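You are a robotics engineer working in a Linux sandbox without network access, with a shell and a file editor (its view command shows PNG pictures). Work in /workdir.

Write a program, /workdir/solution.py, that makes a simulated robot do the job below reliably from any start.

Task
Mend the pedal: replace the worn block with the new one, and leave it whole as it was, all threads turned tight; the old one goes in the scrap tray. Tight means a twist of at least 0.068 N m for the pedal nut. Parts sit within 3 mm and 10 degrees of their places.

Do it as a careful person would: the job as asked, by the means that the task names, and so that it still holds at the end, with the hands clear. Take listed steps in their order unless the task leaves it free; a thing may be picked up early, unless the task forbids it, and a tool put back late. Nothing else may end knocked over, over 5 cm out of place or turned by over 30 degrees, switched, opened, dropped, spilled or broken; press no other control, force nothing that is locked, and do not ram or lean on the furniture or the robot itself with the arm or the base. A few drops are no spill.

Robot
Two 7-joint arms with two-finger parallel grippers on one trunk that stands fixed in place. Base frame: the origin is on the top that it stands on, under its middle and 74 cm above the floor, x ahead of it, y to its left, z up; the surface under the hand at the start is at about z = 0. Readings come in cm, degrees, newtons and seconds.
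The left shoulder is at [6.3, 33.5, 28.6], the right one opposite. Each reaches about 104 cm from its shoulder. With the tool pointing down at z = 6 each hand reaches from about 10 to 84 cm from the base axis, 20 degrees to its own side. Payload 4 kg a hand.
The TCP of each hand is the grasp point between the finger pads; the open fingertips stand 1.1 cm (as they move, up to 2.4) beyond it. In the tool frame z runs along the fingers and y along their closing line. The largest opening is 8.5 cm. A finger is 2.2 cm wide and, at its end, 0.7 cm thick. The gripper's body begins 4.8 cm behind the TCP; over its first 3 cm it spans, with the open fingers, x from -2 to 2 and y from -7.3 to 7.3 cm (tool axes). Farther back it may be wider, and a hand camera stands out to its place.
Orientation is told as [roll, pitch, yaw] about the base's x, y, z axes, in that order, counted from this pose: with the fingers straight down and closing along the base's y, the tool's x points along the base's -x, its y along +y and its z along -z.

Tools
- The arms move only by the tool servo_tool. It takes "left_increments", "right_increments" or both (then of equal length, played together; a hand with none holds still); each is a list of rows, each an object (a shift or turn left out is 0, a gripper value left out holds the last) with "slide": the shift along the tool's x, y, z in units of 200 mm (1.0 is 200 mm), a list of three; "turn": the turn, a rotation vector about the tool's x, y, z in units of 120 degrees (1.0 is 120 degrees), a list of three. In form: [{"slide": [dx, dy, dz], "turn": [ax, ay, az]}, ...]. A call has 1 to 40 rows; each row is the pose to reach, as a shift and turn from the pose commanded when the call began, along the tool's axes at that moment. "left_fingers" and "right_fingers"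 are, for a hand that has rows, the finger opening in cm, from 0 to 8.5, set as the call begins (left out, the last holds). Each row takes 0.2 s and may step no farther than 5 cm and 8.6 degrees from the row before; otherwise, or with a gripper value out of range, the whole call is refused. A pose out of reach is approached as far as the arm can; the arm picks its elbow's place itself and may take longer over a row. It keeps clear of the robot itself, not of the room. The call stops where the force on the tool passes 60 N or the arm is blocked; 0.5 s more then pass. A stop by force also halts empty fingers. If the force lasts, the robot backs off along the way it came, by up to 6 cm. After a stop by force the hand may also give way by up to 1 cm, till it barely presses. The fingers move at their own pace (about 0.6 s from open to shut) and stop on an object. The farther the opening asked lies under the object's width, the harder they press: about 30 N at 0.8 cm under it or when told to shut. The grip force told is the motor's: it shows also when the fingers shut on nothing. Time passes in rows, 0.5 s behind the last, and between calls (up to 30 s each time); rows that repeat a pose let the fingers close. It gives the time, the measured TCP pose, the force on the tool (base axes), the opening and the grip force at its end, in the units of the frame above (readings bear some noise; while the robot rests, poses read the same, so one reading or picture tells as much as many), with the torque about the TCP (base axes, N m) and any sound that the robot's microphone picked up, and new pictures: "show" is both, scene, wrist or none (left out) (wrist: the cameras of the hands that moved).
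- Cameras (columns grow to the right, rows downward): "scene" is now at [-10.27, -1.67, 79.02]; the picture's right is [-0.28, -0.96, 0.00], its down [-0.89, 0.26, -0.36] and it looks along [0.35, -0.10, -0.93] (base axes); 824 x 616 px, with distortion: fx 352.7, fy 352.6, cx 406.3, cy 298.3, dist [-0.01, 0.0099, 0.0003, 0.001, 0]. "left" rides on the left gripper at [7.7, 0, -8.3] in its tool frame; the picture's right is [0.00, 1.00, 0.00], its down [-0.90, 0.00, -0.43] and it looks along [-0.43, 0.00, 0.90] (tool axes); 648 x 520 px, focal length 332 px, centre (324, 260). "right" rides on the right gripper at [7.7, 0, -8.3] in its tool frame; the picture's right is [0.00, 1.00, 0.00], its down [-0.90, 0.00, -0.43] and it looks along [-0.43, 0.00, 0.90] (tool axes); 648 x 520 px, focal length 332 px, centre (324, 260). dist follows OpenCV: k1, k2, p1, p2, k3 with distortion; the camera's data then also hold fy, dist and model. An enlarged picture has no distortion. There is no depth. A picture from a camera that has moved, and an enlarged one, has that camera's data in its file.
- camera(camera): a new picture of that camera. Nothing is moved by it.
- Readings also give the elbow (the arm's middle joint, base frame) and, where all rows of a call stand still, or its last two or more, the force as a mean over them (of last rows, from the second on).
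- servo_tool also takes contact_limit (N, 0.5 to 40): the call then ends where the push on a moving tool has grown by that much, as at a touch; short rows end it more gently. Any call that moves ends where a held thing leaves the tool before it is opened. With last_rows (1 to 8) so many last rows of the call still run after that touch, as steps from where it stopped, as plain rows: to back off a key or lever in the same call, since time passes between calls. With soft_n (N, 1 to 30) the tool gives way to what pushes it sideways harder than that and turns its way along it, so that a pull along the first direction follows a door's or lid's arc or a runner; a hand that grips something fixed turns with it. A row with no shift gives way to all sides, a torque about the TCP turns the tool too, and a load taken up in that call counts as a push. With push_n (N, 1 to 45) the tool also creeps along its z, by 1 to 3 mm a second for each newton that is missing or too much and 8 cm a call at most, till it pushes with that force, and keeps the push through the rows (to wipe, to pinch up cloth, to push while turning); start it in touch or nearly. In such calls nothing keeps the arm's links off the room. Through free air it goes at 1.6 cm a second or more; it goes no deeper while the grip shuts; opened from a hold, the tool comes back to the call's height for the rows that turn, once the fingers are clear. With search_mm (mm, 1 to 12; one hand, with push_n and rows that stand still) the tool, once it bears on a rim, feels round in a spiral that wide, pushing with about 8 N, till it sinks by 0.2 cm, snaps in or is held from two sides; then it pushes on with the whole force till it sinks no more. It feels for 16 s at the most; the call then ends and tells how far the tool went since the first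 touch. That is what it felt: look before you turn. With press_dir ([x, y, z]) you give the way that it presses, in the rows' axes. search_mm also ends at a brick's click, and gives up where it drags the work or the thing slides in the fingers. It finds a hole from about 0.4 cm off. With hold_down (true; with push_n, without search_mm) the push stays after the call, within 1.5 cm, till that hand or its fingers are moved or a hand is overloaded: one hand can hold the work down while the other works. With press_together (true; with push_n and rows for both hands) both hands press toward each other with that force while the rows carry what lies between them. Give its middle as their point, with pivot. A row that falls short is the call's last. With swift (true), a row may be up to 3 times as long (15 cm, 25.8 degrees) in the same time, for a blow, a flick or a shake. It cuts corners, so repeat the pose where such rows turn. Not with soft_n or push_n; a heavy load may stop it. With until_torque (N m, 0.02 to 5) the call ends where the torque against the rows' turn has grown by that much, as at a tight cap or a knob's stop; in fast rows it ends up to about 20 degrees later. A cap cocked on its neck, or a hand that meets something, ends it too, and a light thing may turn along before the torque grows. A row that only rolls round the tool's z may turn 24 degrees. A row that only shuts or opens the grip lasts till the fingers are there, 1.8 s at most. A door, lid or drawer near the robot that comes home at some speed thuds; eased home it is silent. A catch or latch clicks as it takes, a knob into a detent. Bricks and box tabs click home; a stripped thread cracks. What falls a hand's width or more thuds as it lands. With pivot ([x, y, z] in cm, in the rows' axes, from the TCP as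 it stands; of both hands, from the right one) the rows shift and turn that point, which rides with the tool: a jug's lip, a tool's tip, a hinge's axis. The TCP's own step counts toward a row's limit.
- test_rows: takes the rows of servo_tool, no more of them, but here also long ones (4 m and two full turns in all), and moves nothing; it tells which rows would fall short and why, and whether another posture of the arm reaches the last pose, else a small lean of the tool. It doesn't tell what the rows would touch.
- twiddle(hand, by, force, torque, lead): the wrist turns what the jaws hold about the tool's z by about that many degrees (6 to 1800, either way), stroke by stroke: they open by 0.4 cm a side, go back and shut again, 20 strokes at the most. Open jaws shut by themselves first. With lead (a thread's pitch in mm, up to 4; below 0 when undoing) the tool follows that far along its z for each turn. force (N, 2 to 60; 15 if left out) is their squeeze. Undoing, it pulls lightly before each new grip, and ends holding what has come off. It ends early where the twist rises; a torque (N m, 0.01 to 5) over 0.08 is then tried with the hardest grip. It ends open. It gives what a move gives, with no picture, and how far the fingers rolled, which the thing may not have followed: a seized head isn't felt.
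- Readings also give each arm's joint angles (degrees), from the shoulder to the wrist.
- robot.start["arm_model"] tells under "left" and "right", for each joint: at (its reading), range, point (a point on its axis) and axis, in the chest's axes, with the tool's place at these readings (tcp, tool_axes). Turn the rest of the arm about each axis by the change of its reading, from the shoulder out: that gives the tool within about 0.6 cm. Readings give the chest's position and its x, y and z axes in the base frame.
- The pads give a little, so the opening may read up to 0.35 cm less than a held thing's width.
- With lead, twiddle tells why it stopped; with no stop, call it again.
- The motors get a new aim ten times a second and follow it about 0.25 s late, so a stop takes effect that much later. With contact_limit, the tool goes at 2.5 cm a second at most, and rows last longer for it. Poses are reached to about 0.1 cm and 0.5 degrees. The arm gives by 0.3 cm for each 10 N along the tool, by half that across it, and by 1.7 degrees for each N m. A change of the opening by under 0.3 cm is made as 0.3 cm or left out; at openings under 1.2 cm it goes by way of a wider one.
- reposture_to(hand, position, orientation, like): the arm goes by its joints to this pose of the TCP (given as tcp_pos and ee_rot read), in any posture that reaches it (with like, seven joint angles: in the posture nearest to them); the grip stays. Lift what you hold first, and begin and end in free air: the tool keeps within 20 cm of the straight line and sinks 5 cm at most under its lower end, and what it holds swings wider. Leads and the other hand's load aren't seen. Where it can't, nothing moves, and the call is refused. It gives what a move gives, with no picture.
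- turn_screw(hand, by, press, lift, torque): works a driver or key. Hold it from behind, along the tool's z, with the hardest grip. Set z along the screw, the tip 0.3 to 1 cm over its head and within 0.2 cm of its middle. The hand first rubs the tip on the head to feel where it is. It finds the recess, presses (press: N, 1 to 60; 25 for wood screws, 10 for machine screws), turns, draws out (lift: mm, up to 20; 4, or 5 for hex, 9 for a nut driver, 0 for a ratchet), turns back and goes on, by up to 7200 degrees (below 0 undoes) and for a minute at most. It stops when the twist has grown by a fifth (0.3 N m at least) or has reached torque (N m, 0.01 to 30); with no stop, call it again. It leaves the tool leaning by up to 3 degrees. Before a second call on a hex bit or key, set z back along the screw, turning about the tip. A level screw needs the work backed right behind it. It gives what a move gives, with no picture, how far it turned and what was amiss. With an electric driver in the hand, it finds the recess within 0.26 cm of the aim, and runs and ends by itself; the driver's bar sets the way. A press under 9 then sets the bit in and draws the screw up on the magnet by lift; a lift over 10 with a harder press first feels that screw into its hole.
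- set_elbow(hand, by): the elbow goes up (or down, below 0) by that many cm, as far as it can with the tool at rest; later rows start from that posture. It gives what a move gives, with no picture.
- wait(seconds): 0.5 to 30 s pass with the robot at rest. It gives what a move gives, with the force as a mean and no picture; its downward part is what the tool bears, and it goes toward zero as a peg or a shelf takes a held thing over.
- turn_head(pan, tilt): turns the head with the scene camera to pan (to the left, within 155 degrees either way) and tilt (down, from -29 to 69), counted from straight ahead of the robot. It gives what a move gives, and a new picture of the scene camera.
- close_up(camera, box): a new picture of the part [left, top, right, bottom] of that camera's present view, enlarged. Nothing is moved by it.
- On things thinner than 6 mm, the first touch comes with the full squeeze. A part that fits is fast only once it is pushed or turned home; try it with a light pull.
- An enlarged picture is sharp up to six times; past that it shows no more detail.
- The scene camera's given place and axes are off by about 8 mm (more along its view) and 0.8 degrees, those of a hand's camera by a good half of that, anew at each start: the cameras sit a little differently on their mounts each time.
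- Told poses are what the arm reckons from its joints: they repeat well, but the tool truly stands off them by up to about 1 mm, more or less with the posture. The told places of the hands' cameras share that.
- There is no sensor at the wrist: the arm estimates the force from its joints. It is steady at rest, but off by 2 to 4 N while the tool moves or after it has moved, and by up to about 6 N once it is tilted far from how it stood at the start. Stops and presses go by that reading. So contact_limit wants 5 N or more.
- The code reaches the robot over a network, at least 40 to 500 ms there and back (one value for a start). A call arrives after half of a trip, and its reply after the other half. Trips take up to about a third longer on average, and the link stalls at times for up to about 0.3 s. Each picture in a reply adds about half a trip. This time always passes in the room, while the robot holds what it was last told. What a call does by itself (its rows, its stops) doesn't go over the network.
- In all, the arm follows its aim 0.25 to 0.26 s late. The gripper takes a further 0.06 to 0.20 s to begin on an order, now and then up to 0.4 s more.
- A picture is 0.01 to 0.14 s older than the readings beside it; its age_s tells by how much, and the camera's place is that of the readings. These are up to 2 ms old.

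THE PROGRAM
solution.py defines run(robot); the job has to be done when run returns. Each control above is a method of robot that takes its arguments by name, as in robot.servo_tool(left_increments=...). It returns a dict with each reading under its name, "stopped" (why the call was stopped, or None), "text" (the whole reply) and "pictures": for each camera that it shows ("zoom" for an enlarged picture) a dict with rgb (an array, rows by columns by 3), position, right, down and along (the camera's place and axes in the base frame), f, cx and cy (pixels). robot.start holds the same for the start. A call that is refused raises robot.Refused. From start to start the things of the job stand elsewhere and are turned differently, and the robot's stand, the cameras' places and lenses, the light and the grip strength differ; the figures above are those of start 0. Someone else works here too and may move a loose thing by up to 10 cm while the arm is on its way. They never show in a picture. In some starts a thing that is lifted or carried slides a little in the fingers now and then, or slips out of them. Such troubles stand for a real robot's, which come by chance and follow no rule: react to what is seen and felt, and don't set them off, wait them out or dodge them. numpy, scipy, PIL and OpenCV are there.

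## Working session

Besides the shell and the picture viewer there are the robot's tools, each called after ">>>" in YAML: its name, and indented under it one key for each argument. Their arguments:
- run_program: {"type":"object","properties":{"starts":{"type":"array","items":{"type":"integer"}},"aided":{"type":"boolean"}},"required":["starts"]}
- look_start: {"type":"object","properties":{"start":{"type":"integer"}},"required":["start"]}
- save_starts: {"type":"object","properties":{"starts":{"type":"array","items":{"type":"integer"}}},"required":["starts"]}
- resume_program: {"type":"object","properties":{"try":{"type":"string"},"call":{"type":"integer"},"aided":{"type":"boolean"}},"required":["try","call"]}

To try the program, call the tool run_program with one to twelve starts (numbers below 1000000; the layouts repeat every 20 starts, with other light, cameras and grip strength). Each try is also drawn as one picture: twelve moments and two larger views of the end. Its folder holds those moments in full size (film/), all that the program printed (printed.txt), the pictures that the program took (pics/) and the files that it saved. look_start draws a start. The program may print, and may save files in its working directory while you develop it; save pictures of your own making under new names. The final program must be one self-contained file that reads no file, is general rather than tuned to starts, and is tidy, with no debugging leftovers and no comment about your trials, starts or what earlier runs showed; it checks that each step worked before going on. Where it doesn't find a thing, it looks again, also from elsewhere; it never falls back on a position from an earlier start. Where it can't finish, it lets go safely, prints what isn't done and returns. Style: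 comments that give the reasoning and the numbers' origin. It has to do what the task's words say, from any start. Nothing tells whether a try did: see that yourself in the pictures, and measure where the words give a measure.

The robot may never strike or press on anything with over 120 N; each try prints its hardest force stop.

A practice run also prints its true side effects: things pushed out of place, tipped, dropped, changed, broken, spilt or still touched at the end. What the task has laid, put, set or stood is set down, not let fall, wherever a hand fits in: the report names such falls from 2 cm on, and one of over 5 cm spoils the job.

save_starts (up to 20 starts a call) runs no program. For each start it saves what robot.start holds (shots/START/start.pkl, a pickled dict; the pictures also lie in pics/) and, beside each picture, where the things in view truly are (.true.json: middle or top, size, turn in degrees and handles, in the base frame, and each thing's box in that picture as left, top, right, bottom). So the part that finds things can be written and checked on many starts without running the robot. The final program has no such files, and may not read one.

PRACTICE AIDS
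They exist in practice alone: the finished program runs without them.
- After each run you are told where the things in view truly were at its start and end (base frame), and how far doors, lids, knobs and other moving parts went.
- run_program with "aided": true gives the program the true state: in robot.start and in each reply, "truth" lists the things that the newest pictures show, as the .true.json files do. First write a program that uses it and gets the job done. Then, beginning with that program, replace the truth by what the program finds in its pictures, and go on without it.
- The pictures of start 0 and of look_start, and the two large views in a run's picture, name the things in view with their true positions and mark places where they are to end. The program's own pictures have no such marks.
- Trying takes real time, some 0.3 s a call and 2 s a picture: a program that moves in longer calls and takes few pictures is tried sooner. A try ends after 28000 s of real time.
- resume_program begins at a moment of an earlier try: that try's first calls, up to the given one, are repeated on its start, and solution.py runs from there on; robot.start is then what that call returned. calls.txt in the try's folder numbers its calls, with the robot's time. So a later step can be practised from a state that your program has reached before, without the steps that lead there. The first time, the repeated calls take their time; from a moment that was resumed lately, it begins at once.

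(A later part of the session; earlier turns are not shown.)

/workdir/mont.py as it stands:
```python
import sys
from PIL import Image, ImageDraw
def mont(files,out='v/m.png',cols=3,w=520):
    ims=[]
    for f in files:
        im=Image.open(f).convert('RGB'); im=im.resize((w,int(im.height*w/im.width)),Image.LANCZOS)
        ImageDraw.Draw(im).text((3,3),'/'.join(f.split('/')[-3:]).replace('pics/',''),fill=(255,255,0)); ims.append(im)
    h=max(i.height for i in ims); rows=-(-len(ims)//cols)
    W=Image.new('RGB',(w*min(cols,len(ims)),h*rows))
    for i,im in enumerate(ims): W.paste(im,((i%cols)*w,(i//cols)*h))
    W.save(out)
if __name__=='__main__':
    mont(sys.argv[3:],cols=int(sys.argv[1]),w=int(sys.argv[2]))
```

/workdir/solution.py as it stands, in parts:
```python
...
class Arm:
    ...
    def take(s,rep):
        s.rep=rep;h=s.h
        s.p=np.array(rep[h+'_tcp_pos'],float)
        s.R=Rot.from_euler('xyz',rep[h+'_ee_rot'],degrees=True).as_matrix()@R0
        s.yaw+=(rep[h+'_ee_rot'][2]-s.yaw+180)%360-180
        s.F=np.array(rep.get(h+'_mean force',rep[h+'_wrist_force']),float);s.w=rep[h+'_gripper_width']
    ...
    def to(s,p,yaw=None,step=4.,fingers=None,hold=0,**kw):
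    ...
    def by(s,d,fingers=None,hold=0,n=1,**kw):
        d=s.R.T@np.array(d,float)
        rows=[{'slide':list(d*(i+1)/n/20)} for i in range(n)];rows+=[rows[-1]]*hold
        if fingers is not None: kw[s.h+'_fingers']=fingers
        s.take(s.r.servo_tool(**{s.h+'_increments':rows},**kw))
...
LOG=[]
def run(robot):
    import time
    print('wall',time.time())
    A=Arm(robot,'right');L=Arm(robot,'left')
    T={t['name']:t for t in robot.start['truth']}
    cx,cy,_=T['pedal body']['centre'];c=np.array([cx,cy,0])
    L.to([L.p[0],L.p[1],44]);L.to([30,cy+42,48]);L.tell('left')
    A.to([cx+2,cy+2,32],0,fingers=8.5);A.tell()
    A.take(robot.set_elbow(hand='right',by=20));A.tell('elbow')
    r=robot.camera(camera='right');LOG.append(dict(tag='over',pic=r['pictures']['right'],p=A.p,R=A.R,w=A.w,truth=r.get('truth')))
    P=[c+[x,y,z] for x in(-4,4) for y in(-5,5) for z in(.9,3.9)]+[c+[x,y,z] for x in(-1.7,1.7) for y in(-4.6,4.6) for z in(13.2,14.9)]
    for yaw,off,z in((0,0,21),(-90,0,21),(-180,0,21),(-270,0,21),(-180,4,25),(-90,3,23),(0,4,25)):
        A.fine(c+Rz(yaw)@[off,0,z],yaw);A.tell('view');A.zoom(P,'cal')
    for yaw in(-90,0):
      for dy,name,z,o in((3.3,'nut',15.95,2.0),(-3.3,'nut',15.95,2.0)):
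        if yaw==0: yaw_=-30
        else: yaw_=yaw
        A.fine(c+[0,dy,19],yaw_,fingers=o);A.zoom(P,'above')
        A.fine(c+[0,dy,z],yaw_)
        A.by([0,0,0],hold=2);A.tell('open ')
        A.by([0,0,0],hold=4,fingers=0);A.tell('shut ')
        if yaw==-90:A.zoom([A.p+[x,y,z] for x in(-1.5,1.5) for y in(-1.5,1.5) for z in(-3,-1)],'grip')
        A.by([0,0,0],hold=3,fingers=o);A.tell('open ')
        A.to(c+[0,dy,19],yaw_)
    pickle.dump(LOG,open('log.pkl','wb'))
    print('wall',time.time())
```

>>> run_program:
  starts: [2,4,6,7]
  aided: true

```text
start 2: the program ran to its end; ended at 111 s after 92 calls; force stops 0; side effects: none; picture: runs/017_start2/film.png
truly, at the start (base frame, cm): rubber block middle [28.5, 6.3, 9.4], turned -90.0 degrees; new block middle [35.2, 3.7, 4.7], turned 100.0 degrees; end plate middle [28.5, 3.0, 13.3], turned -90.0 degrees; pedal nut middle [28.5, 6.3, 14.0], turned -90.0 degrees; pedal nut middle [28.5, -0.3, 14.0], turned -90.0 degrees; pedal cap middle [28.5, 3.0, 14.2], turned -90.0 degrees; worn block middle [28.5, -0.3, 9.4], turned -90.0 degrees; ped scrap top [28.0, -13.5, 1.3], turned -90.0 degrees; pedal leaflet middle [53.2, 8.8, 13.3], turned -100.0 degrees; scrap tray middle [28.0, -13.5, 2.3], turned -90.0 degrees; pedal body middle [28.5, 3.0, 7.5], turned -90.0 degrees; pedal board middle [28.0, 3.0, 0.8], turned -90.0 degrees
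truly, at the end (base frame, cm): rubber block middle [28.5, 6.3, 9.4], turned -90.0 degrees; new block middle [35.2, 3.7, 4.7], turned 100.0 degrees; end plate middle [28.5, 3.0, 13.3], turned -90.0 degrees; pedal nut middle [28.5, 6.3, 14.0], turned -90.0 degrees; pedal nut middle [28.5, -0.3, 14.0], turned -90.0 degrees; pedal cap middle [28.5, 3.0, 14.2], turned -90.0 degrees; worn block middle [28.5, -0.3, 9.4], turned -90.0 degrees; ped scrap top [28.0, -13.5, 1.3], turned -90.0 degrees; pedal body middle [28.5, 3.0, 7.5], turned -90.0 degrees; pedal board middle [28.0, 3.0, 0.8], turned -90.0 degrees; scrap tray middle [28.0, -13.5, 2.3], turned -90.0 degrees; pedal leaflet middle [53.2, 8.8, 13.3], turned -100.0 degrees
ine err [-0.05  0.06  0.05] [0.3, 0.1, -90.4]
   fine err [-0.01 -0.05 -0.06] [-0.2, 0.0, -89.9]
   fine err [0.   0.02 0.  ] [-0.2, 0.0, -89.9]
open  t 77.3 p [28.5, -0.28, 15.96] rot [-0.2, 0.0, -89.9] F [-2.55 -0.27  0.39] T [0.1, -0.42, -0.01] w 2.04 0.0 j [53.1, 22.5, -2.7, 108.4, 1.2, 49.3, 33.7] el [16.11, -20.5, 67.49] None
shut  t 79.2 p [28.42, -0.27, 15.97] rot [-0.4, -0.1, -89.9] F [-3.57  0.18  1.37] T [0.12, -0.11, 0.04] w 1.15 35.9 j [53.1, 22.5, -2.8, 108.4, 1.1, 49.4, 33.8] el [16.11, -20.5, 67.49] None
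open  t 80.9 p [28.51, -0.27, 15.96] rot [0.1, 0.0, -89.9] F [-2.43  1.08  0.71] T [-0.07, -0.29, -0.02] w 2.04 0.0 j [53.4, 22.3, -2.7, 108.6, 1.5, 49.0, 33.4] el [16.01, -20.49, 67.49] None
   fine err [ 0.05  0.06 -0.06] [-0.1, 0.1, -30.2]
   fine err [ 0.05  0.06 -0.07] [-0.1, 0.1, -30.2]
   fine err [-0.05 -0.07  0.03] [-0.1, 0.1, -29.7]
   fine err [-0.05  0.17  0.12] [0.1, -0.1, -30.1]
   fine err [-0.06  0.12  0.12] [0.3, 0.0, -30.1]
   fine err [-0.08  0.06  0.1 ] [-0.2, 0.4, -29.6]
open  t 92.6 p [28.46, 6.36, 16.04] rot [-0.1, -0.1, -30.2] F [-3.87  7.27  9.68] T [-0.24, 0.16, -0.04] w 1.99 0.1 j [50.3, 29.5, -14.6, 97.4, 8.9, 54.4, 81.6] el [19.59, -17.49, 65.3] None
shut  t 94.4 p [28.53, 6.19, 15.89] rot [0.1, 0.1, -30.1] F [-3.06  5.43  6.35] T [-0.26, 0.02, 0.09] w 1.15 35.8 j [49.8, 29.3, -14.7, 98.0, 8.7, 53.6, 82.0] el [19.59, -17.68, 65.29] None
open  t 96.4 p [28.57, 6.32, 15.97] rot [0.3, 0.2, -30.2] F [-0.8   3.89  1.91] T [0.01, -0.18, 0.05] w 1.99 0.1 j [49.8, 29.3, -14.7, 97.9, 8.7, 53.6, 82.0] el [19.6, -17.72, 65.41] None
   fine err [ 0.05 -0.02  0.03] [0.1, -0.1, -29.6]
   fine err [-0.01  0.04 -0.07] [0.0, -0.1, -30.1]
   fine err [-0.01  0.05  0.02] [-0.3, 0.3, -30.1]
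   fine err [ 0.11 -0.08  0.08] [0.1, -0.2, -30.2]
   fine err [ 0.12 -0.08  0.06] [0.3, 0.3, -30.0]
   fine err [ 0.1  -0.06  0.05] [0.1, -0.4, -30.0]
open  t 106.8 p [28.59, -0.34, 15.99] rot [-0.3, 0.0, -30.1] F [ 5.2  -6.78  9.17] T [0.06, -0.3, -0.15] w 1.99 0.1 j [43.4, 23.6, -15.9, 107.8, 8.3, 50.0, 86.5] el [18.5, -22.02, 67.21] None
shut  t 108.6 p [28.38, -0.29, 15.9] rot [-0.5, 0.0, -30.0] F [ 1.93 -5.3   7.79] T [-0.04, -0.26, -0.03] w 1.15 35.6 j [43.6, 23.7, -16.0, 107.9, 8.3, 50.0, 86.3] el [18.49, -21.91, 67.2] None
open  t 110.7 p [28.36, -0.43, 15.91] rot [-0.6, 0.0, -30.0] F [-1.68 -2.48  4.42] T [0.05, -0.07, -0.03] w 1.99 0.1 j [43.6, 23.6, -16.0, 108.0, 8.4, 50.1, 86.3] el [18.49, -21.91, 67.2] None
wall 1798213988.5407238

start 4: the program ran to its end; ended at 108 s after 93 calls; force stops 0; side effects: none; picture: runs/017_start4/film.png
truly, at the start (base frame, cm): rubber block middle [23.5, 11.3, 9.4], turned -90.0 degrees; new block middle [22.9, 30.8, 4.7], turned 140.0 degrees; end plate middle [23.5, 8.0, 13.3], turned -90.0 degrees; pedal nut middle [23.5, 11.3, 14.0], turned -90.0 degrees; pedal nut middle [23.5, 4.7, 14.0], turned -90.0 degrees; pedal cap middle [23.5, 8.0, 14.2], turned -90.0 degrees; worn block middle [23.5, 4.7, 9.4], turned -90.0 degrees; ped scrap top [23.0, -8.5, 1.3], turned -90.0 degrees; pedal leaflet middle [45.6, 16.1, 13.3], turned -92.0 degrees; scrap tray middle [23.0, -8.5, 2.3], turned -90.0 degrees; pedal body middle [23.5, 8.0, 7.5], turned -90.0 degrees; pedal board middle [23.0, 8.0, 0.8], turned -90.0 degrees
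truly, at the end (base frame, cm): rubber block middle [23.5, 11.3, 9.4], turned -90.0 degrees; new block middle [22.9, 30.8, 4.7], turned 140.0 degrees; end plate middle [23.5, 8.0, 13.3], turned -90.0 degrees; pedal nut middle [23.5, 11.3, 14.0], turned -91.0 degrees; pedal nut middle [23.5, 4.7, 14.0], turned -89.0 degrees; pedal cap middle [23.5, 8.0, 14.2], turned -90.0 degrees; worn block middle [23.5, 4.7, 9.4], turned -90.0 degrees; ped scrap top [23.0, -8.5, 1.3], turned -90.0 degrees; pedal body middle [23.5, 8.0, 7.5], turned -90.0 degrees; pedal board middle [23.0, 8.0, 0.8], turned -90.0 degrees; scrap tray middle [23.0, -8.5, 2.3], turned -90.0 degrees; pedal leaflet middle [45.6, 16.1, 13.3], turned -92.0 degrees
ne err [ 0.03 -0.03  0.06] [0.0, 0.3, -89.9]
   fine err [-0.12  0.06 -0.03] [0.1, -0.1, -89.9]
   fine err [ 0.03  0.   -0.05] [0.1, -0.1, -89.9]
open  t 74.3 p [23.51, 4.68, 16.01] rot [0.0, 0.4, -90.4] F [-0.19 -1.05  0.05] T [0.07, 0.07, -0.11] w 2.04 0.1 j [73.2, 24.1, 11.6, 105.9, -6.3, 50.4, 31.0] el [11.5, -16.59, 67.0] None
shut  t 76.3 p [23.48, 4.68, 16.01] rot [0.0, 0.4, -90.4] F [-1.07 -0.99  0.46] T [0.08, 0.08, -0.09] w 1.15 29.9 j [73.2, 24.1, 11.6, 105.9, -6.3, 50.4, 31.0] el [11.5, -16.59, 67.0] None
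open  t 78.0 p [23.52, 4.68, 16.01] rot [0.0, 0.4, -90.4] F [-0.77 -0.59  0.29] T [0.0, -0.01, -0.14] w 2.04 0.0 j [73.2, 24.1, 11.6, 105.9, -6.3, 50.4, 31.1] el [11.51, -16.61, 66.9] None
   fine err [ 0.01  0.02 -0.05] [-0.2, -0.2, -30.2]
   fine err [ 0.01 -0.01 -0.05] [0.2, 0.2, -29.8]
   fine err [-0.01  0.04  0.07] [-0.1, -0.2, -29.8]
   fine err [-0.04  0.17  0.1 ] [-0.1, -0.1, -29.8]
   fine err [-0.03  0.13  0.11] [0.3, 0.2, -30.0]
   fine err [-0.04  0.12  0.1 ] [0.3, 0.1, -30.0]
open  t 89.4 p [23.41, 11.31, 16.01] rot [-0.3, -0.1, -30.0] F [-2.11  6.66  6.84] T [-0.07, 0.1, -0.23] w 1.99 0.1 j [66.1, 31.2, -3.6, 93.0, 2.3, 56.1, 79.6] el [15.33, -13.3, 64.62] None
shut  t 91.2 p [23.47, 11.28, 15.97] rot [-0.1, -0.2, -29.8] F [-2.04  4.79  5.93] T [0.13, -0.11, -0.09] w 1.15 29.5 j [66.0, 31.2, -3.6, 93.2, 2.4, 55.8, 79.7] el [15.33, -13.3, 64.62] None
open  t 93.2 p [23.55, 11.4, 16.0] rot [0.1, -0.1, -29.8] F [0.92 1.16 1.01] T [0.16, -0.03, -0.12] w 1.99 0.1 j [66.0, 31.2, -3.6, 93.1, 2.4, 55.7, 79.7] el [15.28, -13.41, 64.61] None
   fine err [-0.02  0.01  0.08] [0.0, -0.2, -29.8]
   fine err [-0.02  0.02 -0.05] [-0.1, -0.2, -29.8]
   fine err [ 0.11 -0.02  0.05] [0.3, 0.2, -30.3]
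   fine err [ 0.08 -0.13  0.08] [-0.2, 0.1, -30.1]
   fine err [ 0.13 -0.1   0.  ] [0.4, -0.1, -30.0]
   fine err [ 0.11 -0.08  0.01] [0.1, -0.1, -30.5]
open  t 103.3 p [23.58, 4.65, 15.97] rot [-0.3, -0.2, -30.1] F [ 5.56 -7.05  4.73] T [-0.17, -0.12, -0.19] w 1.99 0.1 j [61.2, 24.7, -5.1, 104.8, 2.9, 50.9, 82.2] el [14.89, -17.91, 66.79] None
shut  t 105.3 p [23.41, 4.74, 15.92] rot [-0.5, -0.1, -29.5] F [ 3.54 -5.96  2.93] T [-0.21, -0.25, -0.08] w 1.15 29.7 j [61.2, 24.9, -5.4, 104.6, 2.9, 51.2, 82.6] el [15.01, -17.79, 66.78] None
open  t 107.3 p [23.36, 4.56, 15.91] rot [-0.7, -0.1, -29.5] F [-0.55 -2.42  0.58] T [-0.33, -0.02, -0.09] w 1.99 0.1 j [61.2, 24.8, -5.4, 104.7, 3.0, 51.3, 82.6] el [15.01, -17.79, 66.78] None
wall 1798213988.7433074

start 6: the program ran to its end; ended at 106 s after 85 calls; force stops 0; side effects: none; picture: runs/017_start6/film.png
truly, at the start (base frame, cm): rubber block middle [18.5, 1.3, 9.4], turned -90.0 degrees; new block middle [23.3, 18.4, 4.7], turned -88.0 degrees; end plate middle [18.5, -2.0, 13.3], turned -90.0 degrees; pedal nut middle [18.5, 1.3, 14.0], turned -90.0 degrees; pedal nut middle [18.5, -5.3, 14.0], turned -90.0 degrees; pedal cap middle [18.5, -2.0, 14.2], turned -90.0 degrees; worn block middle [18.5, -5.3, 9.4], turned -90.0 degrees; ped scrap top [18.0, -18.5, 1.3], turned -90.0 degrees; pedal leaflet middle [39.9, 5.6, 13.3], turned -91.0 degrees; scrap tray middle [18.0, -18.5, 2.3], turned -90.0 degrees; pedal body middle [18.5, -2.0, 7.5], turned -90.0 degrees
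truly, at the end (base frame, cm): rubber block middle [18.4, 1.3, 9.4], turned -91.0 degrees; new block middle [23.3, 18.4, 4.7], turned -88.0 degrees; end plate middle [18.4, -2.0, 13.3], turned -91.0 degrees; pedal nut middle [18.4, 1.3, 14.0], turned -91.0 degrees; pedal nut middle [18.4, -5.3, 14.0], turned -100.0 degrees; pedal cap middle [18.4, -2.0, 14.2], turned -91.0 degrees; worn block middle [18.4, -5.3, 9.4], turned -91.0 degrees; ped scrap top [18.0, -18.5, 1.3], turned -90.0 degrees; pedal body middle [18.4, -2.0, 7.5], turned -91.0 degrees; pedal board middle [18.0, -2.0, 0.8], turned -90.0 degrees; scrap tray middle [18.0, -18.5, 2.3], turned -90.0 degrees; pedal leaflet middle [39.9, 5.6, 13.3], turned -91.0 degrees
0.07 -0.06 -0.04] [-0.1, -0.2, -89.9]
   fine err [-0.03 -0.04 -0.03] [-0.1, -0.2, -89.9]
   fine err [-0.02  0.06  0.06] [0.0, 0.3, -89.9]
open  t 71.6 p [18.46, -5.32, 15.9] rot [0.2, 0.0, -90.0] F [-0.46  0.79  0.24] T [-0.2, -0.13, 0.0] w 2.04 0.1 j [119.1, 20.6, 68.2, 126.2, -25.5, 48.6, 55.2] el [-0.6, -19.09, 67.81] None
shut  t 73.6 p [18.49, -5.32, 15.93] rot [0.3, 0.0, -90.0] F [0.2  0.18 1.12] T [-0.26, -0.29, -0.05] w 1.16 36.5 j [119.1, 20.5, 68.3, 126.2, -25.4, 48.7, 55.2] el [-0.59, -19.2, 67.8] None
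open  t 75.4 p [18.49, -5.32, 15.93] rot [0.3, 0.0, -90.0] F [-0.69  0.7   0.11] T [-0.27, -0.29, -0.01] w 2.04 0.1 j [119.1, 20.5, 68.2, 126.2, -25.4, 48.7, 55.2] el [-0.59, -19.2, 67.8] None
   fine err [ 0.03  0.07 -0.05] [-0.4, -0.3, -30.3]
   fine err [ 0.02 -0.02  0.07] [0.1, -0.1, -29.8]
   fine err [-0.08 -0.02 -0.04] [0.1, -0.1, -29.8]
   fine err [-0.06  0.14  0.06] [0.1, 0.0, -29.9]
   fine err [-0.05  0.12  0.06] [0.2, 0.1, -29.9]
   fine err [-0.06  0.08  0.06] [0.0, 0.3, -30.0]
open  t 86.9 p [18.47, 1.36, 15.99] rot [-0.1, 0.0, -30.1] F [-4.55  8.46  6.98] T [-0.35, 0.01, 0.0] w 2.0 0.1 j [105.3, 23.2, 47.2, 115.3, -21.9, 50.7, 103.7] el [2.2, -16.42, 67.1] None
shut  t 88.9 p [18.54, 1.27, 15.94] rot [0.4, 0.0, -30.0] F [-3.95  7.14  4.79] T [-0.16, -0.25, -0.09] w 1.16 36.5 j [105.4, 22.8, 47.2, 116.0, -21.8, 49.8, 103.8] el [2.3, -16.71, 67.2] None
open  t 91.1 p [18.57, 1.41, 16.0] rot [0.5, 0.0, -30.0] F [-0.28  3.57  0.87] T [-0.21, -0.29, -0.02] w 2.0 0.1 j [105.4, 22.8, 47.1, 115.8, -21.8, 49.8, 103.8] el [2.3, -16.71, 67.2] None
   fine err [ 0.02  0.05 -0.04] [0.1, -0.1, -30.0]
   fine err [0.02 0.06 0.06] [0.1, -0.1, -30.0]
   fine err [-0.07 -0.01 -0.04] [-0.2, 0.3, -30.0]
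   fine err [ 0.1  -0.18  0.07] [0.1, -0.2, -30.2]
   fine err [ 0.09 -0.13  0.07] [-0.1, 0.0, -30.2]
   fine err [ 0.12 -0.03  0.07] [0.1, 0.0, -30.3]
open  t 101.5 p [18.55, -5.26, 16.02] rot [-0.4, -0.1, -30.0] F [ 6.77 -8.71  9.81] T [-0.2, -0.18, -0.08] w 2.0 0.0 j [106.3, 15.4, 49.7, 125.3, -16.2, 46.1, 103.8] el [3.49, -21.59, 69.02] None
shut  t 103.2 p [18.33, -5.22, 15.91] rot [-0.5, 0.0, -29.4] F [ 4.21 -6.15  8.16] T [-0.22, 0.12, 0.06] w 1.12 36.3 j [106.2, 15.5, 49.4, 125.4, -16.3, 46.0, 104.3] el [3.51, -21.48, 69.0] None
open  t 105.3 p [18.28, -5.36, 15.94] rot [-0.6, 0.0, -29.4] F [-1.09 -2.59  2.13] T [-0.07, 0.11, -0.03] w 2.0 0.1 j [106.3, 15.3, 49.4, 125.5, -16.1, 46.1, 104.1] el [3.5, -21.7, 69.01] None
wall 1798213993.0911865

start 7: the program ran to its end; ended at 108 s after 87 calls; force stops 0; side effects: none; picture: runs/017_start7/film.png
truly, at the start (base frame, cm): rubber block middle [23.5, 21.3, 9.4], turned -90.0 degrees; new block middle [24.5, 9.9, 4.7], turned -1.0 degrees; end plate middle [23.5, 18.0, 13.3], turned -90.0 degrees; pedal nut middle [23.5, 21.3, 14.0], turned -90.0 degrees; pedal nut middle [23.5, 14.7, 14.0], turned -90.0 degrees; pedal cap middle [23.5, 18.0, 14.2], turned -90.0 degrees; worn block middle [23.5, 14.7, 9.4], turned -90.0 degrees; ped scrap top [23.0, 1.5, 1.3], turned -90.0 degrees; pedal leaflet middle [47.0, 8.5, 13.3], turned -92.0 degrees; scrap tray middle [23.0, 1.5, 2.3], turned -90.0 degrees; pedal body middle [23.5, 18.0, 7.5], turned -90.0 degrees; pedal board middle [23.0, 18.0, 0.8], turned -90.0 degrees
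truly, at the end (base frame, cm): rubber block middle [23.5, 21.3, 9.4], turned -90.0 degrees; new block middle [24.5, 9.9, 4.7], turned -1.0 degrees; end plate middle [23.5, 18.0, 13.3], turned -90.0 degrees; pedal nut middle [23.5, 21.3, 14.0], turned -91.0 degrees; pedal nut middle [23.5, 14.7, 14.0], turned -93.0 degrees; pedal cap middle [23.5, 18.0, 14.2], turned -92.0 degrees; worn block middle [23.5, 14.7, 9.4], turned -90.0 degrees; ped scrap top [23.0, 1.5, 1.3], turned -90.0 degrees; pedal body middle [23.5, 18.0, 7.5], turned -90.0 degrees; pedal board middle [23.0, 18.0, 0.8], turned -90.0 degrees; scrap tray middle [23.0, 1.5, 2.3], turned -90.0 degrees; pedal leaflet middle [47.0, 8.5, 13.3], turned -92.0 degrees
4] [0.2, -0.2, -90.0]
   fine err [ 0.1   0.04 -0.01] [-0.3, -0.1, -90.1]
   fine err [ 0.03  0.04 -0.04] [0.2, 0.3, -90.1]
   fine err [ 0.01 -0.03 -0.05] [0.1, -0.2, -90.0]
   fine err [-0.01  0.02  0.08] [0.2, -0.2, -90.0]
open  t 73.8 p [23.5, 14.71, 15.91] rot [-0.2, 0.4, -89.5] F [ 0.02  0.64 -0.9 ] T [0.03, 0.06, -0.02] w 2.04 0.1 j [81.9, 35.2, 20.2, 87.5, -13.8, 59.5, 32.3] el [10.01, -8.87, 62.79] None
shut  t 75.8 p [23.51, 14.72, 15.93] rot [-0.3, 0.4, -89.5] F [ 0.4   0.74 -0.57] T [0.03, 0.0, 0.02] w 1.16 23.5 j [81.9, 35.2, 20.2, 87.5, -13.8, 59.5, 32.3] el [9.99, -8.88, 62.91] None
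open  t 77.9 p [23.5, 14.72, 15.93] rot [-0.3, 0.4, -89.5] F [ 0.38  0.73 -0.98] T [0.02, 0.0, 0.02] w 2.04 0.1 j [81.9, 35.2, 20.1, 87.5, -13.8, 59.5, 32.3] el [9.99, -8.88, 62.91] None
   fine err [ 0.06 -0.01  0.01] [-0.1, -0.1, -30.3]
   fine err [-0.08  0.02  0.01] [-0.1, 0.0, -29.8]
   fine err [ 0.06 -0.01 -0.04] [0.2, 0.1, -30.2]
   fine err [0.02 0.11 0.31] [-0.2, 0.0, -29.6]
   fine err [-0.15  0.12 -0.05] [0.1, 0.2, -30.1]
   fine err [-0.15  0.09 -0.04] [0.1, 0.3, -30.1]
open  t 90.1 p [23.37, 21.37, 15.9] rot [0.0, 0.1, -30.0] F [-4.25  6.05  2.83] T [0.04, 0.04, -0.07] w 2.0 0.0 j [75.2, 42.3, 6.0, 71.8, -4.5, 66.1, 81.0] el [13.8, -5.72, 59.61] None
shut  t 92.2 p [23.62, 21.18, 15.93] rot [-0.1, -0.2, -29.9] F [-3.35  3.4   3.58] T [0.06, 0.01, 0.08] w 1.16 23.8 j [75.1, 42.3, 6.1, 71.8, -4.3, 66.2, 81.2] el [13.79, -5.7, 59.71] None
open  t 94.5 p [23.65, 21.33, 16.02] rot [0.1, -0.1, -29.9] F [0.2  2.8  0.77] T [-0.07, 0.04, 0.04] w 2.04 0.1 j [75.1, 42.3, 6.0, 71.7, -4.3, 66.1, 81.2] el [13.79, -5.7, 59.71] None
   fine err [0.02 0.06 0.03] [0.0, -0.1, -29.9]
   fine err [0.   0.   0.02] [-0.1, -0.1, -29.9]
   fine err [ 0.11 -0.05  0.3 ] [0.3, -0.1, -30.5]
   fine err [0.19 0.08 0.3 ] [0.4, -0.1, -30.1]
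   fine err [ 0.12 -0.14 -0.11] [-0.2, -0.1, -30.1]
open  t 103.3 p [23.6, 14.6, 15.84] rot [-0.1, 0.0, -30.2] F [ 5.72 -7.28  8.05] T [-0.13, -0.03, -0.08] w 2.04 0.0 j [73.1, 34.7, 5.7, 86.8, -3.8, 58.9, 83.3] el [13.49, -10.21, 63.12] None
shut  t 105.4 p [23.52, 14.68, 15.88] rot [-0.1, 0.1, -30.1] F [ 5.11 -5.36  7.53] T [-0.15, -0.14, -0.01] w 1.16 24.2 j [73.0, 34.7, 5.6, 86.7, -3.8, 58.9, 83.5] el [13.49, -10.21, 63.12] None
open  t 107.5 p [23.53, 14.56, 15.89] rot [-0.2, 0.1, -30.1] F [-0.6  -1.89  0.56] T [-0.11, -0.17, -0.06] w 2.0 0.2 j [73.0, 34.6, 5.5, 86.9, -3.8, 58.9, 83.4] el [13.52, -10.29, 63.19] None
wall 1798213996.824173
```

```bash
cd /workdir; head -40 runs/017_start4/printed.txt; ls runs/017_start4 runs/017_start4/pics; python3 mont.py 4 420 $(for s in 2 4 6 7; do ls runs/017_start$s/pics/*_{right,zoom}.png | sort | sed -n '2p;3p;4p;11p'; done)
```

```text
wall 1798213946.1812172
left t 3.9 p [30.04, 49.91, 48.03] rot [0.0, 0.0, 0.0] F [0.3 0.6 1. ] T [-0.08, 0.15, 0.05] w 8.52 0.1 j [-94.3, 33.0, -116.8, 74.4, 33.2, 117.5, 170.0] el [2.89, 55.29, 64.18] None
 t 6.2 p [25.55, 9.99, 32.04] rot [0.0, 0.0, 0.0] F [-0.9 -1.2 -0.8] T [0.05, -0.22, -0.18] w 8.52 0.0 j [54.5, 23.6, -17.2, 75.2, 6.9, 82.1, 108.8] el [16.2, -19.69, 67.2] None
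elbow t 7.1 p [25.56, 9.99, 32.01] rot [0.0, 0.0, 0.0] F [-0.9 -1.5 -0.9] T [0.08, -0.23, -0.18] w 8.52 0.0 j [54.5, 23.7, -17.2, 75.2, 6.9, 82.1, 108.8] el [16.2, -19.69, 67.2] None
   fine err [-0.02  0.06 -0.02] [0.0, 0.0, 0.0]
   fine err [-0.01  0.01  0.03] [0.0, 0.0, 0.0]
   fine err [-0.02  0.02  0.03] [0.0, 0.0, 0.0]
view t 12.3 p [23.49, 7.98, 21.02] rot [0.0, 0.0, 0.0] F [-1.7  1.  -0.6] T [-0.14, -0.22, -0.29] w 8.52 0.0 j [55.6, 24.9, -16.0, 94.5, 7.6, 61.6, 106.3] el [16.4, -18.79, 66.81] None
   fine err [ 0.04 -0.01 -0.06] [-0.1, -0.1, -89.9]
   fine err [-0.06 -0.03  0.04] [-0.1, -0.1, -89.8]
   fine err [0.01 0.   0.01] [0.4, 0.0, -90.3]
view t 17.6 p [23.51, 8.0, 21.01] rot [0.4, 0.0, -90.3] F [-1.  -0.1 -1.4] T [-0.19, -0.17, -0.06] w 8.52 0.1 j [70.0, 23.6, 4.4, 95.2, -1.6, 61.0, 24.5] el [12.29, -17.31, 67.08] None
   fine err [ 0.03 -0.01 -0.05] [-0.5, -0.2, -180.0]
   fine err [0.03 0.04 0.05] [0.3, 0.1, -180.0]
   fine err [-0.08 -0.02 -0.06] [-0.2, 0.0, -180.0]
view t 23.9 p [23.54, 8.03, 21.05] rot [0.3, 0.1, -180.0] F [-0.6 -0.4 -1.1] T [-0.05, -0.01, -0.1] w 8.52 0.0 j [84.0, 24.9, 24.7, 95.2, -11.2, 62.6, -56.0] el [8.5, -15.2, 66.6] None
   fine err [-0.03 -0.05 -0.06] [0.2, 0.0, 90.1]
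   fine err [ 0.07 -0.01  0.05] [0.2, -0.1, 90.2]
   fine err [-0.09  0.04  0.  ] [-0.2, -0.2, 89.7]
view t 30.3 p [23.6, 8.01, 20.99] rot [0.0, 0.2, 90.0] F [-1.2 -0.1 -0.8] T [-0.11, -0.19, -0.08] w 8.52 0.1 j [98.7, 29.1, 48.1, 95.9, -23.2, 65.8, -134.4] el [3.61, -12.19, 65.1] None
   fine err [-0.03  0.    0.03] [-0.1, 0.2, -180.0]
   fine err [-0.04 -0.02 -0.08] [0.1, -0.3, 180.0]
   fine err [0.06 0.   0.04] [-0.1, 0.2, 180.0]
view t 36.5 p [19.47, 7.98, 25.04] rot [0.0, -0.3, 180.0] F [-0.9 -0.9 -1.6] T [-0.13, -0.16, -0.1] w 8.52 0.0 j [90.8, 20.6, 26.9, 93.8, -10.1, 68.1, -61.6] el [6.4, -17.9, 67.9] None
   fine err [ 0.   -0.03 -0.04] [0.3, 0.0, -90.0]
   fine err [ 0.03  0.09 -0.02] [-0.2, -0.2, -90.1]
   fine err [-0.03 -0.03  0.07] [0.3, 0.0, -90.0]
view t 42.9 p [23.46, 4.94, 22.97] rot [-0.3, 0.3, -90.1] F [ 0.1 -0.4 -0.4] T [-0.15, 0.01, -0.16] w 8.52 0.0 j [71.2, 19.0, 8.6, 98.4, -3.6, 62.7, 28.5] el [10.98, -20.11, 68.31] None
   fine err [0.01 0.08 0.  ] [-0.1, -0.2, 0.3]
   fine err [0.02 0.07 0.  ] [-0.1, -0.2, 0.2]
   fine err [-0.03 -0.08  0.  ] [-0.2, 0.3, -0.3]
view t 49.2 p [27.53, 8.04, 25.0] rot [0.4, 0.0, 0.2] F [-0.4 -1.7 -1.1] T [0.09, -0.04, -0.27] w 8.52 0.0 j [55.3, 24.0, -9.9, 87.1, 4.2, 68.9, 114.3] el [16.11, -19.3, 67.1] None
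   fine err [ 0.   -0.01 -0.05] [0.1, -0.1, -90.4]
   fine err [0.   0.01 0.08] [0.1, -0.1, -89.9]
   fine err [ 0.01 -0.01 -0.07] [0.1, -0.1, -89.9]
   fine err [-0.02 -0.03 -0.05] [-0.4, -0.3, -89.9]
   fine err [-0.05  0.    0.1 ] [0.1, -0.1, -89.9]
   fine err [ 0.07  0.02 -0.01] [0.1, -0.1, -90.4]
open  t 60.7 p [23.45, 11.28, 15.97] rot [-0.1, 0.4, -89.9] F [-1.04 -0.77 -0.55] T [-0.03, -0.2, -0.03] w 1.97 0.1 j [75.2, 30.8, 10.6, 94.1, -6.8, 55.4, 27.9] el [12.1, -12.19, 64.69] None
shut  t 62.5 p [23.47, 11.28, 15.96] rot [0.0, 0.4, -89.9] F [-0.66 -0.75 -0.19] T [0.03, -0.22, -0.07] w 1.15 30.3 j [75.2, 30.8, 10.6, 94.1, -6.8, 55.4, 27.9] el [12.1, -12.19, 64.69] None
runs/017_start4:
calls.txt
film
film.png
log.pkl
pics
printed.txt
solution.py

runs/017_start4/pics:
000_left.json
000_left.png
000_right.json
000_right.png
000_scene.json
000_scene.png
006_right.json
006_right.png
012_zoom.json
012_zoom.png
017_zoom.json
017_zoom.png
023_zoom.json
023_zoom.png
029_zoom.json
029_zoom.png
035_zoom.json
035_zoom.png
041_zoom.json
041_zoom.png
047_zoom.json
047_zoom.png
053_zoom.json
053_zoom.png
061_zoom.json
061_zoom.png
070_zoom.json
070_zoom.png
078_zoom.json
078_zoom.png
087_zoom.json
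087_zoom.png
102_zoom.json
102_zoom.png
```

View /workdir/v/m.png

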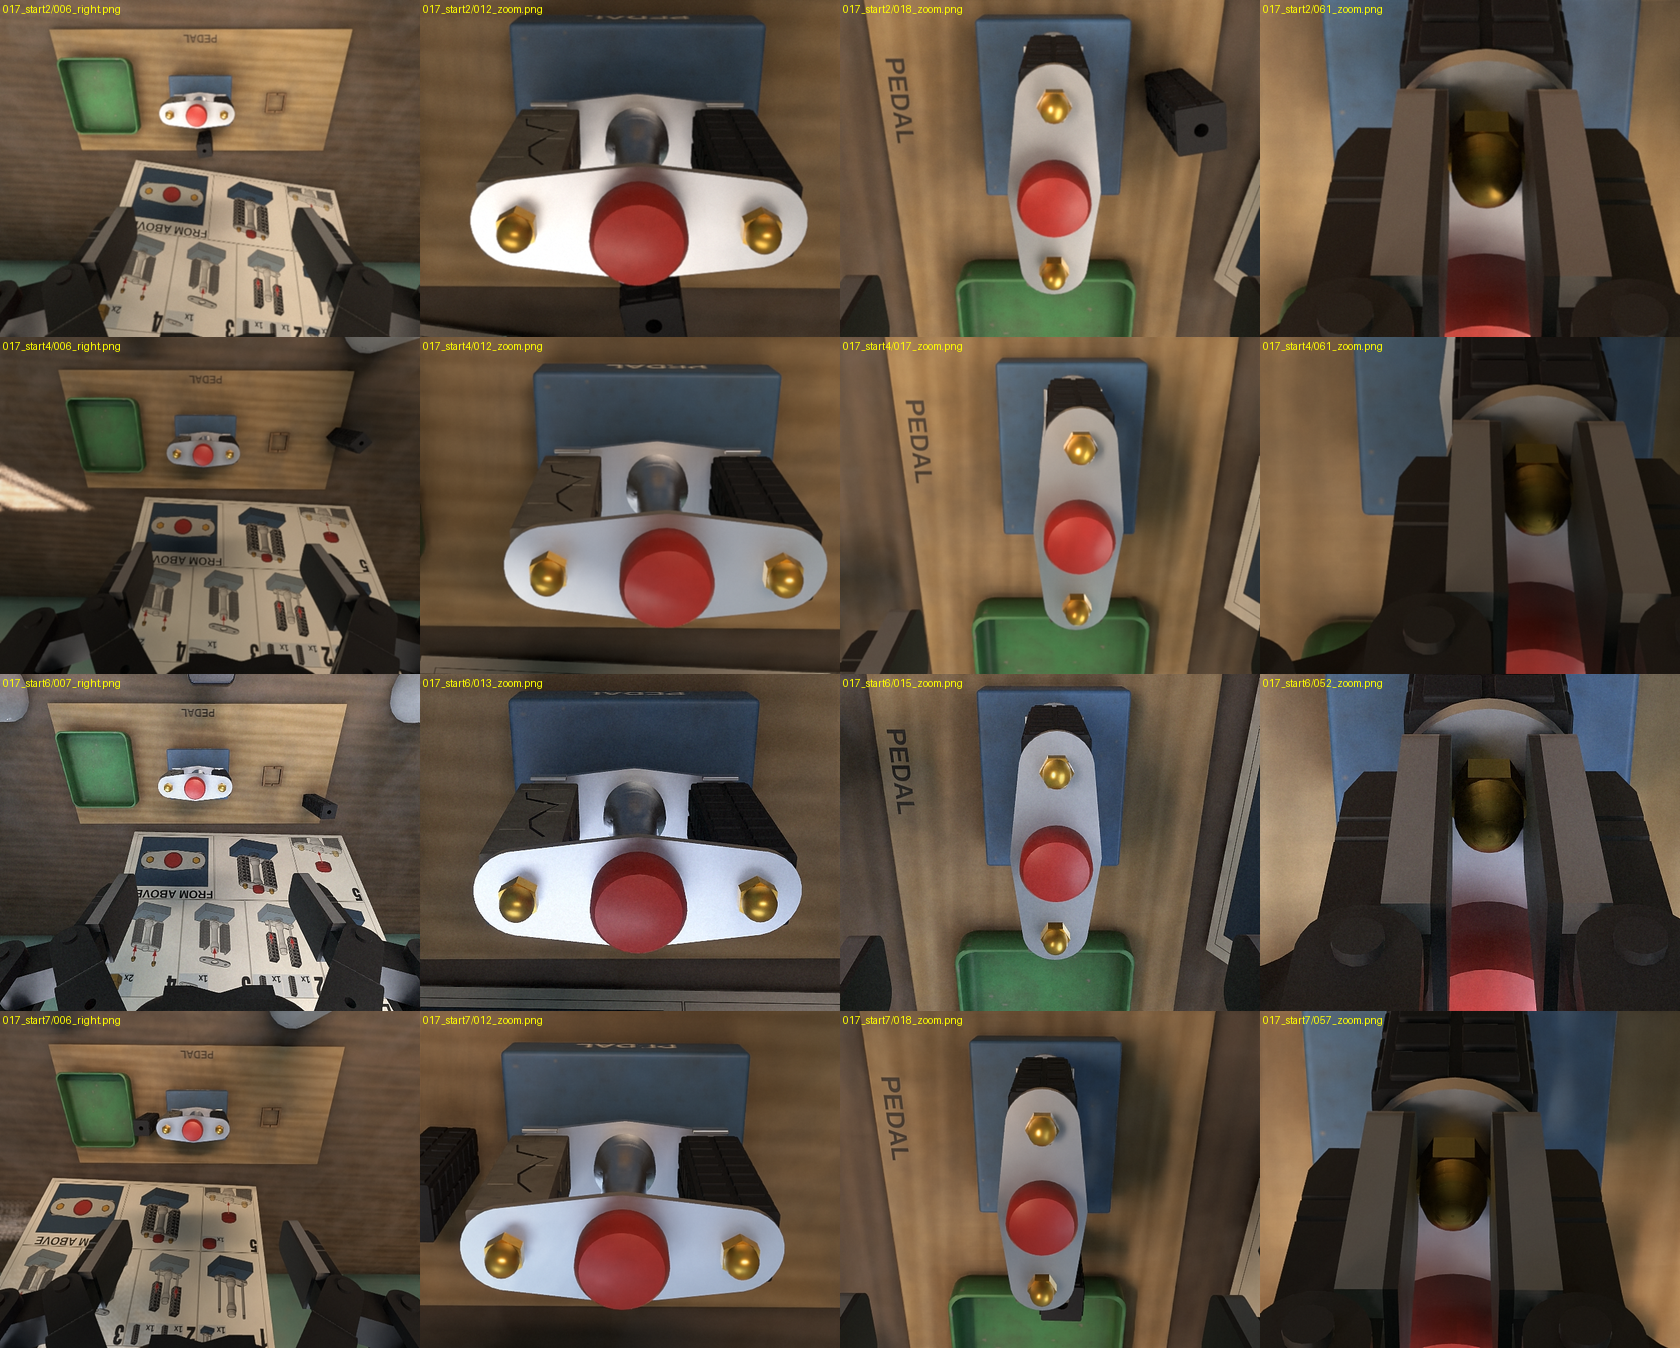

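```bash
cd /workdir && cp solution.py exp17.py && python3 - <<'E'
s=open('exp17.py').read()
s=s[:s.index('def run(robot)')]+'''
def run(robot):
    A=Arm(robot,'right');L=Arm(robot,'left')
    T={t['name']:t for t in robot.start['truth']}
    cx,cy,_=T['pedal body']['centre'];c=np.array([cx,cy,0])
    L.to([L.p[0],L.p[1],44]);L.to([30,cy+42,48])
    A.to([cx+2,cy+2,32],0,fingers=8.5)
    A.to(c+[0,0,21],-90)
    def t(tag):
        r=A.rep;print(tag,np.round(A.p-c-[0,0,21],2),r['right_ee_rot'],r['right_joint angles'],A.F)
    t('arr')
    for i in range(4):A.take(robot.wait(seconds=0.5));t('wait')
    for ax in range(3):
        for st in(0.02,-0.02):
            for i in range(8):
                d=np.zeros(3);d[ax]=st;A.by(d);t('step %d %.2f'%(ax,st))
    for st in(0.1,-0.1):
        for i in range(5):
            A.take(robot.servo_tool(right_increments=[{'turn':[st/120,0,0]}]));t('rot %.1f'%st)
    for i in range(4):
        A.by([0,0,3],n=2);t('up');A.by([0,0,-3],n=2);t('down')
    for i in range(3):
        A.by([0,0,3],n=2);t('up');A.by([0,0,-3],n=10);t('slow down')
    for i in range(3):
        for sg in(1,-1):
            A.take(robot.servo_tool(right_increments=[{'turn':[0,0,sg*15*(k+1)/120]} for k in range(12)]));t('roll')
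'''
open('solution.py','w').write(s)
E
```

```text
(no output)
```

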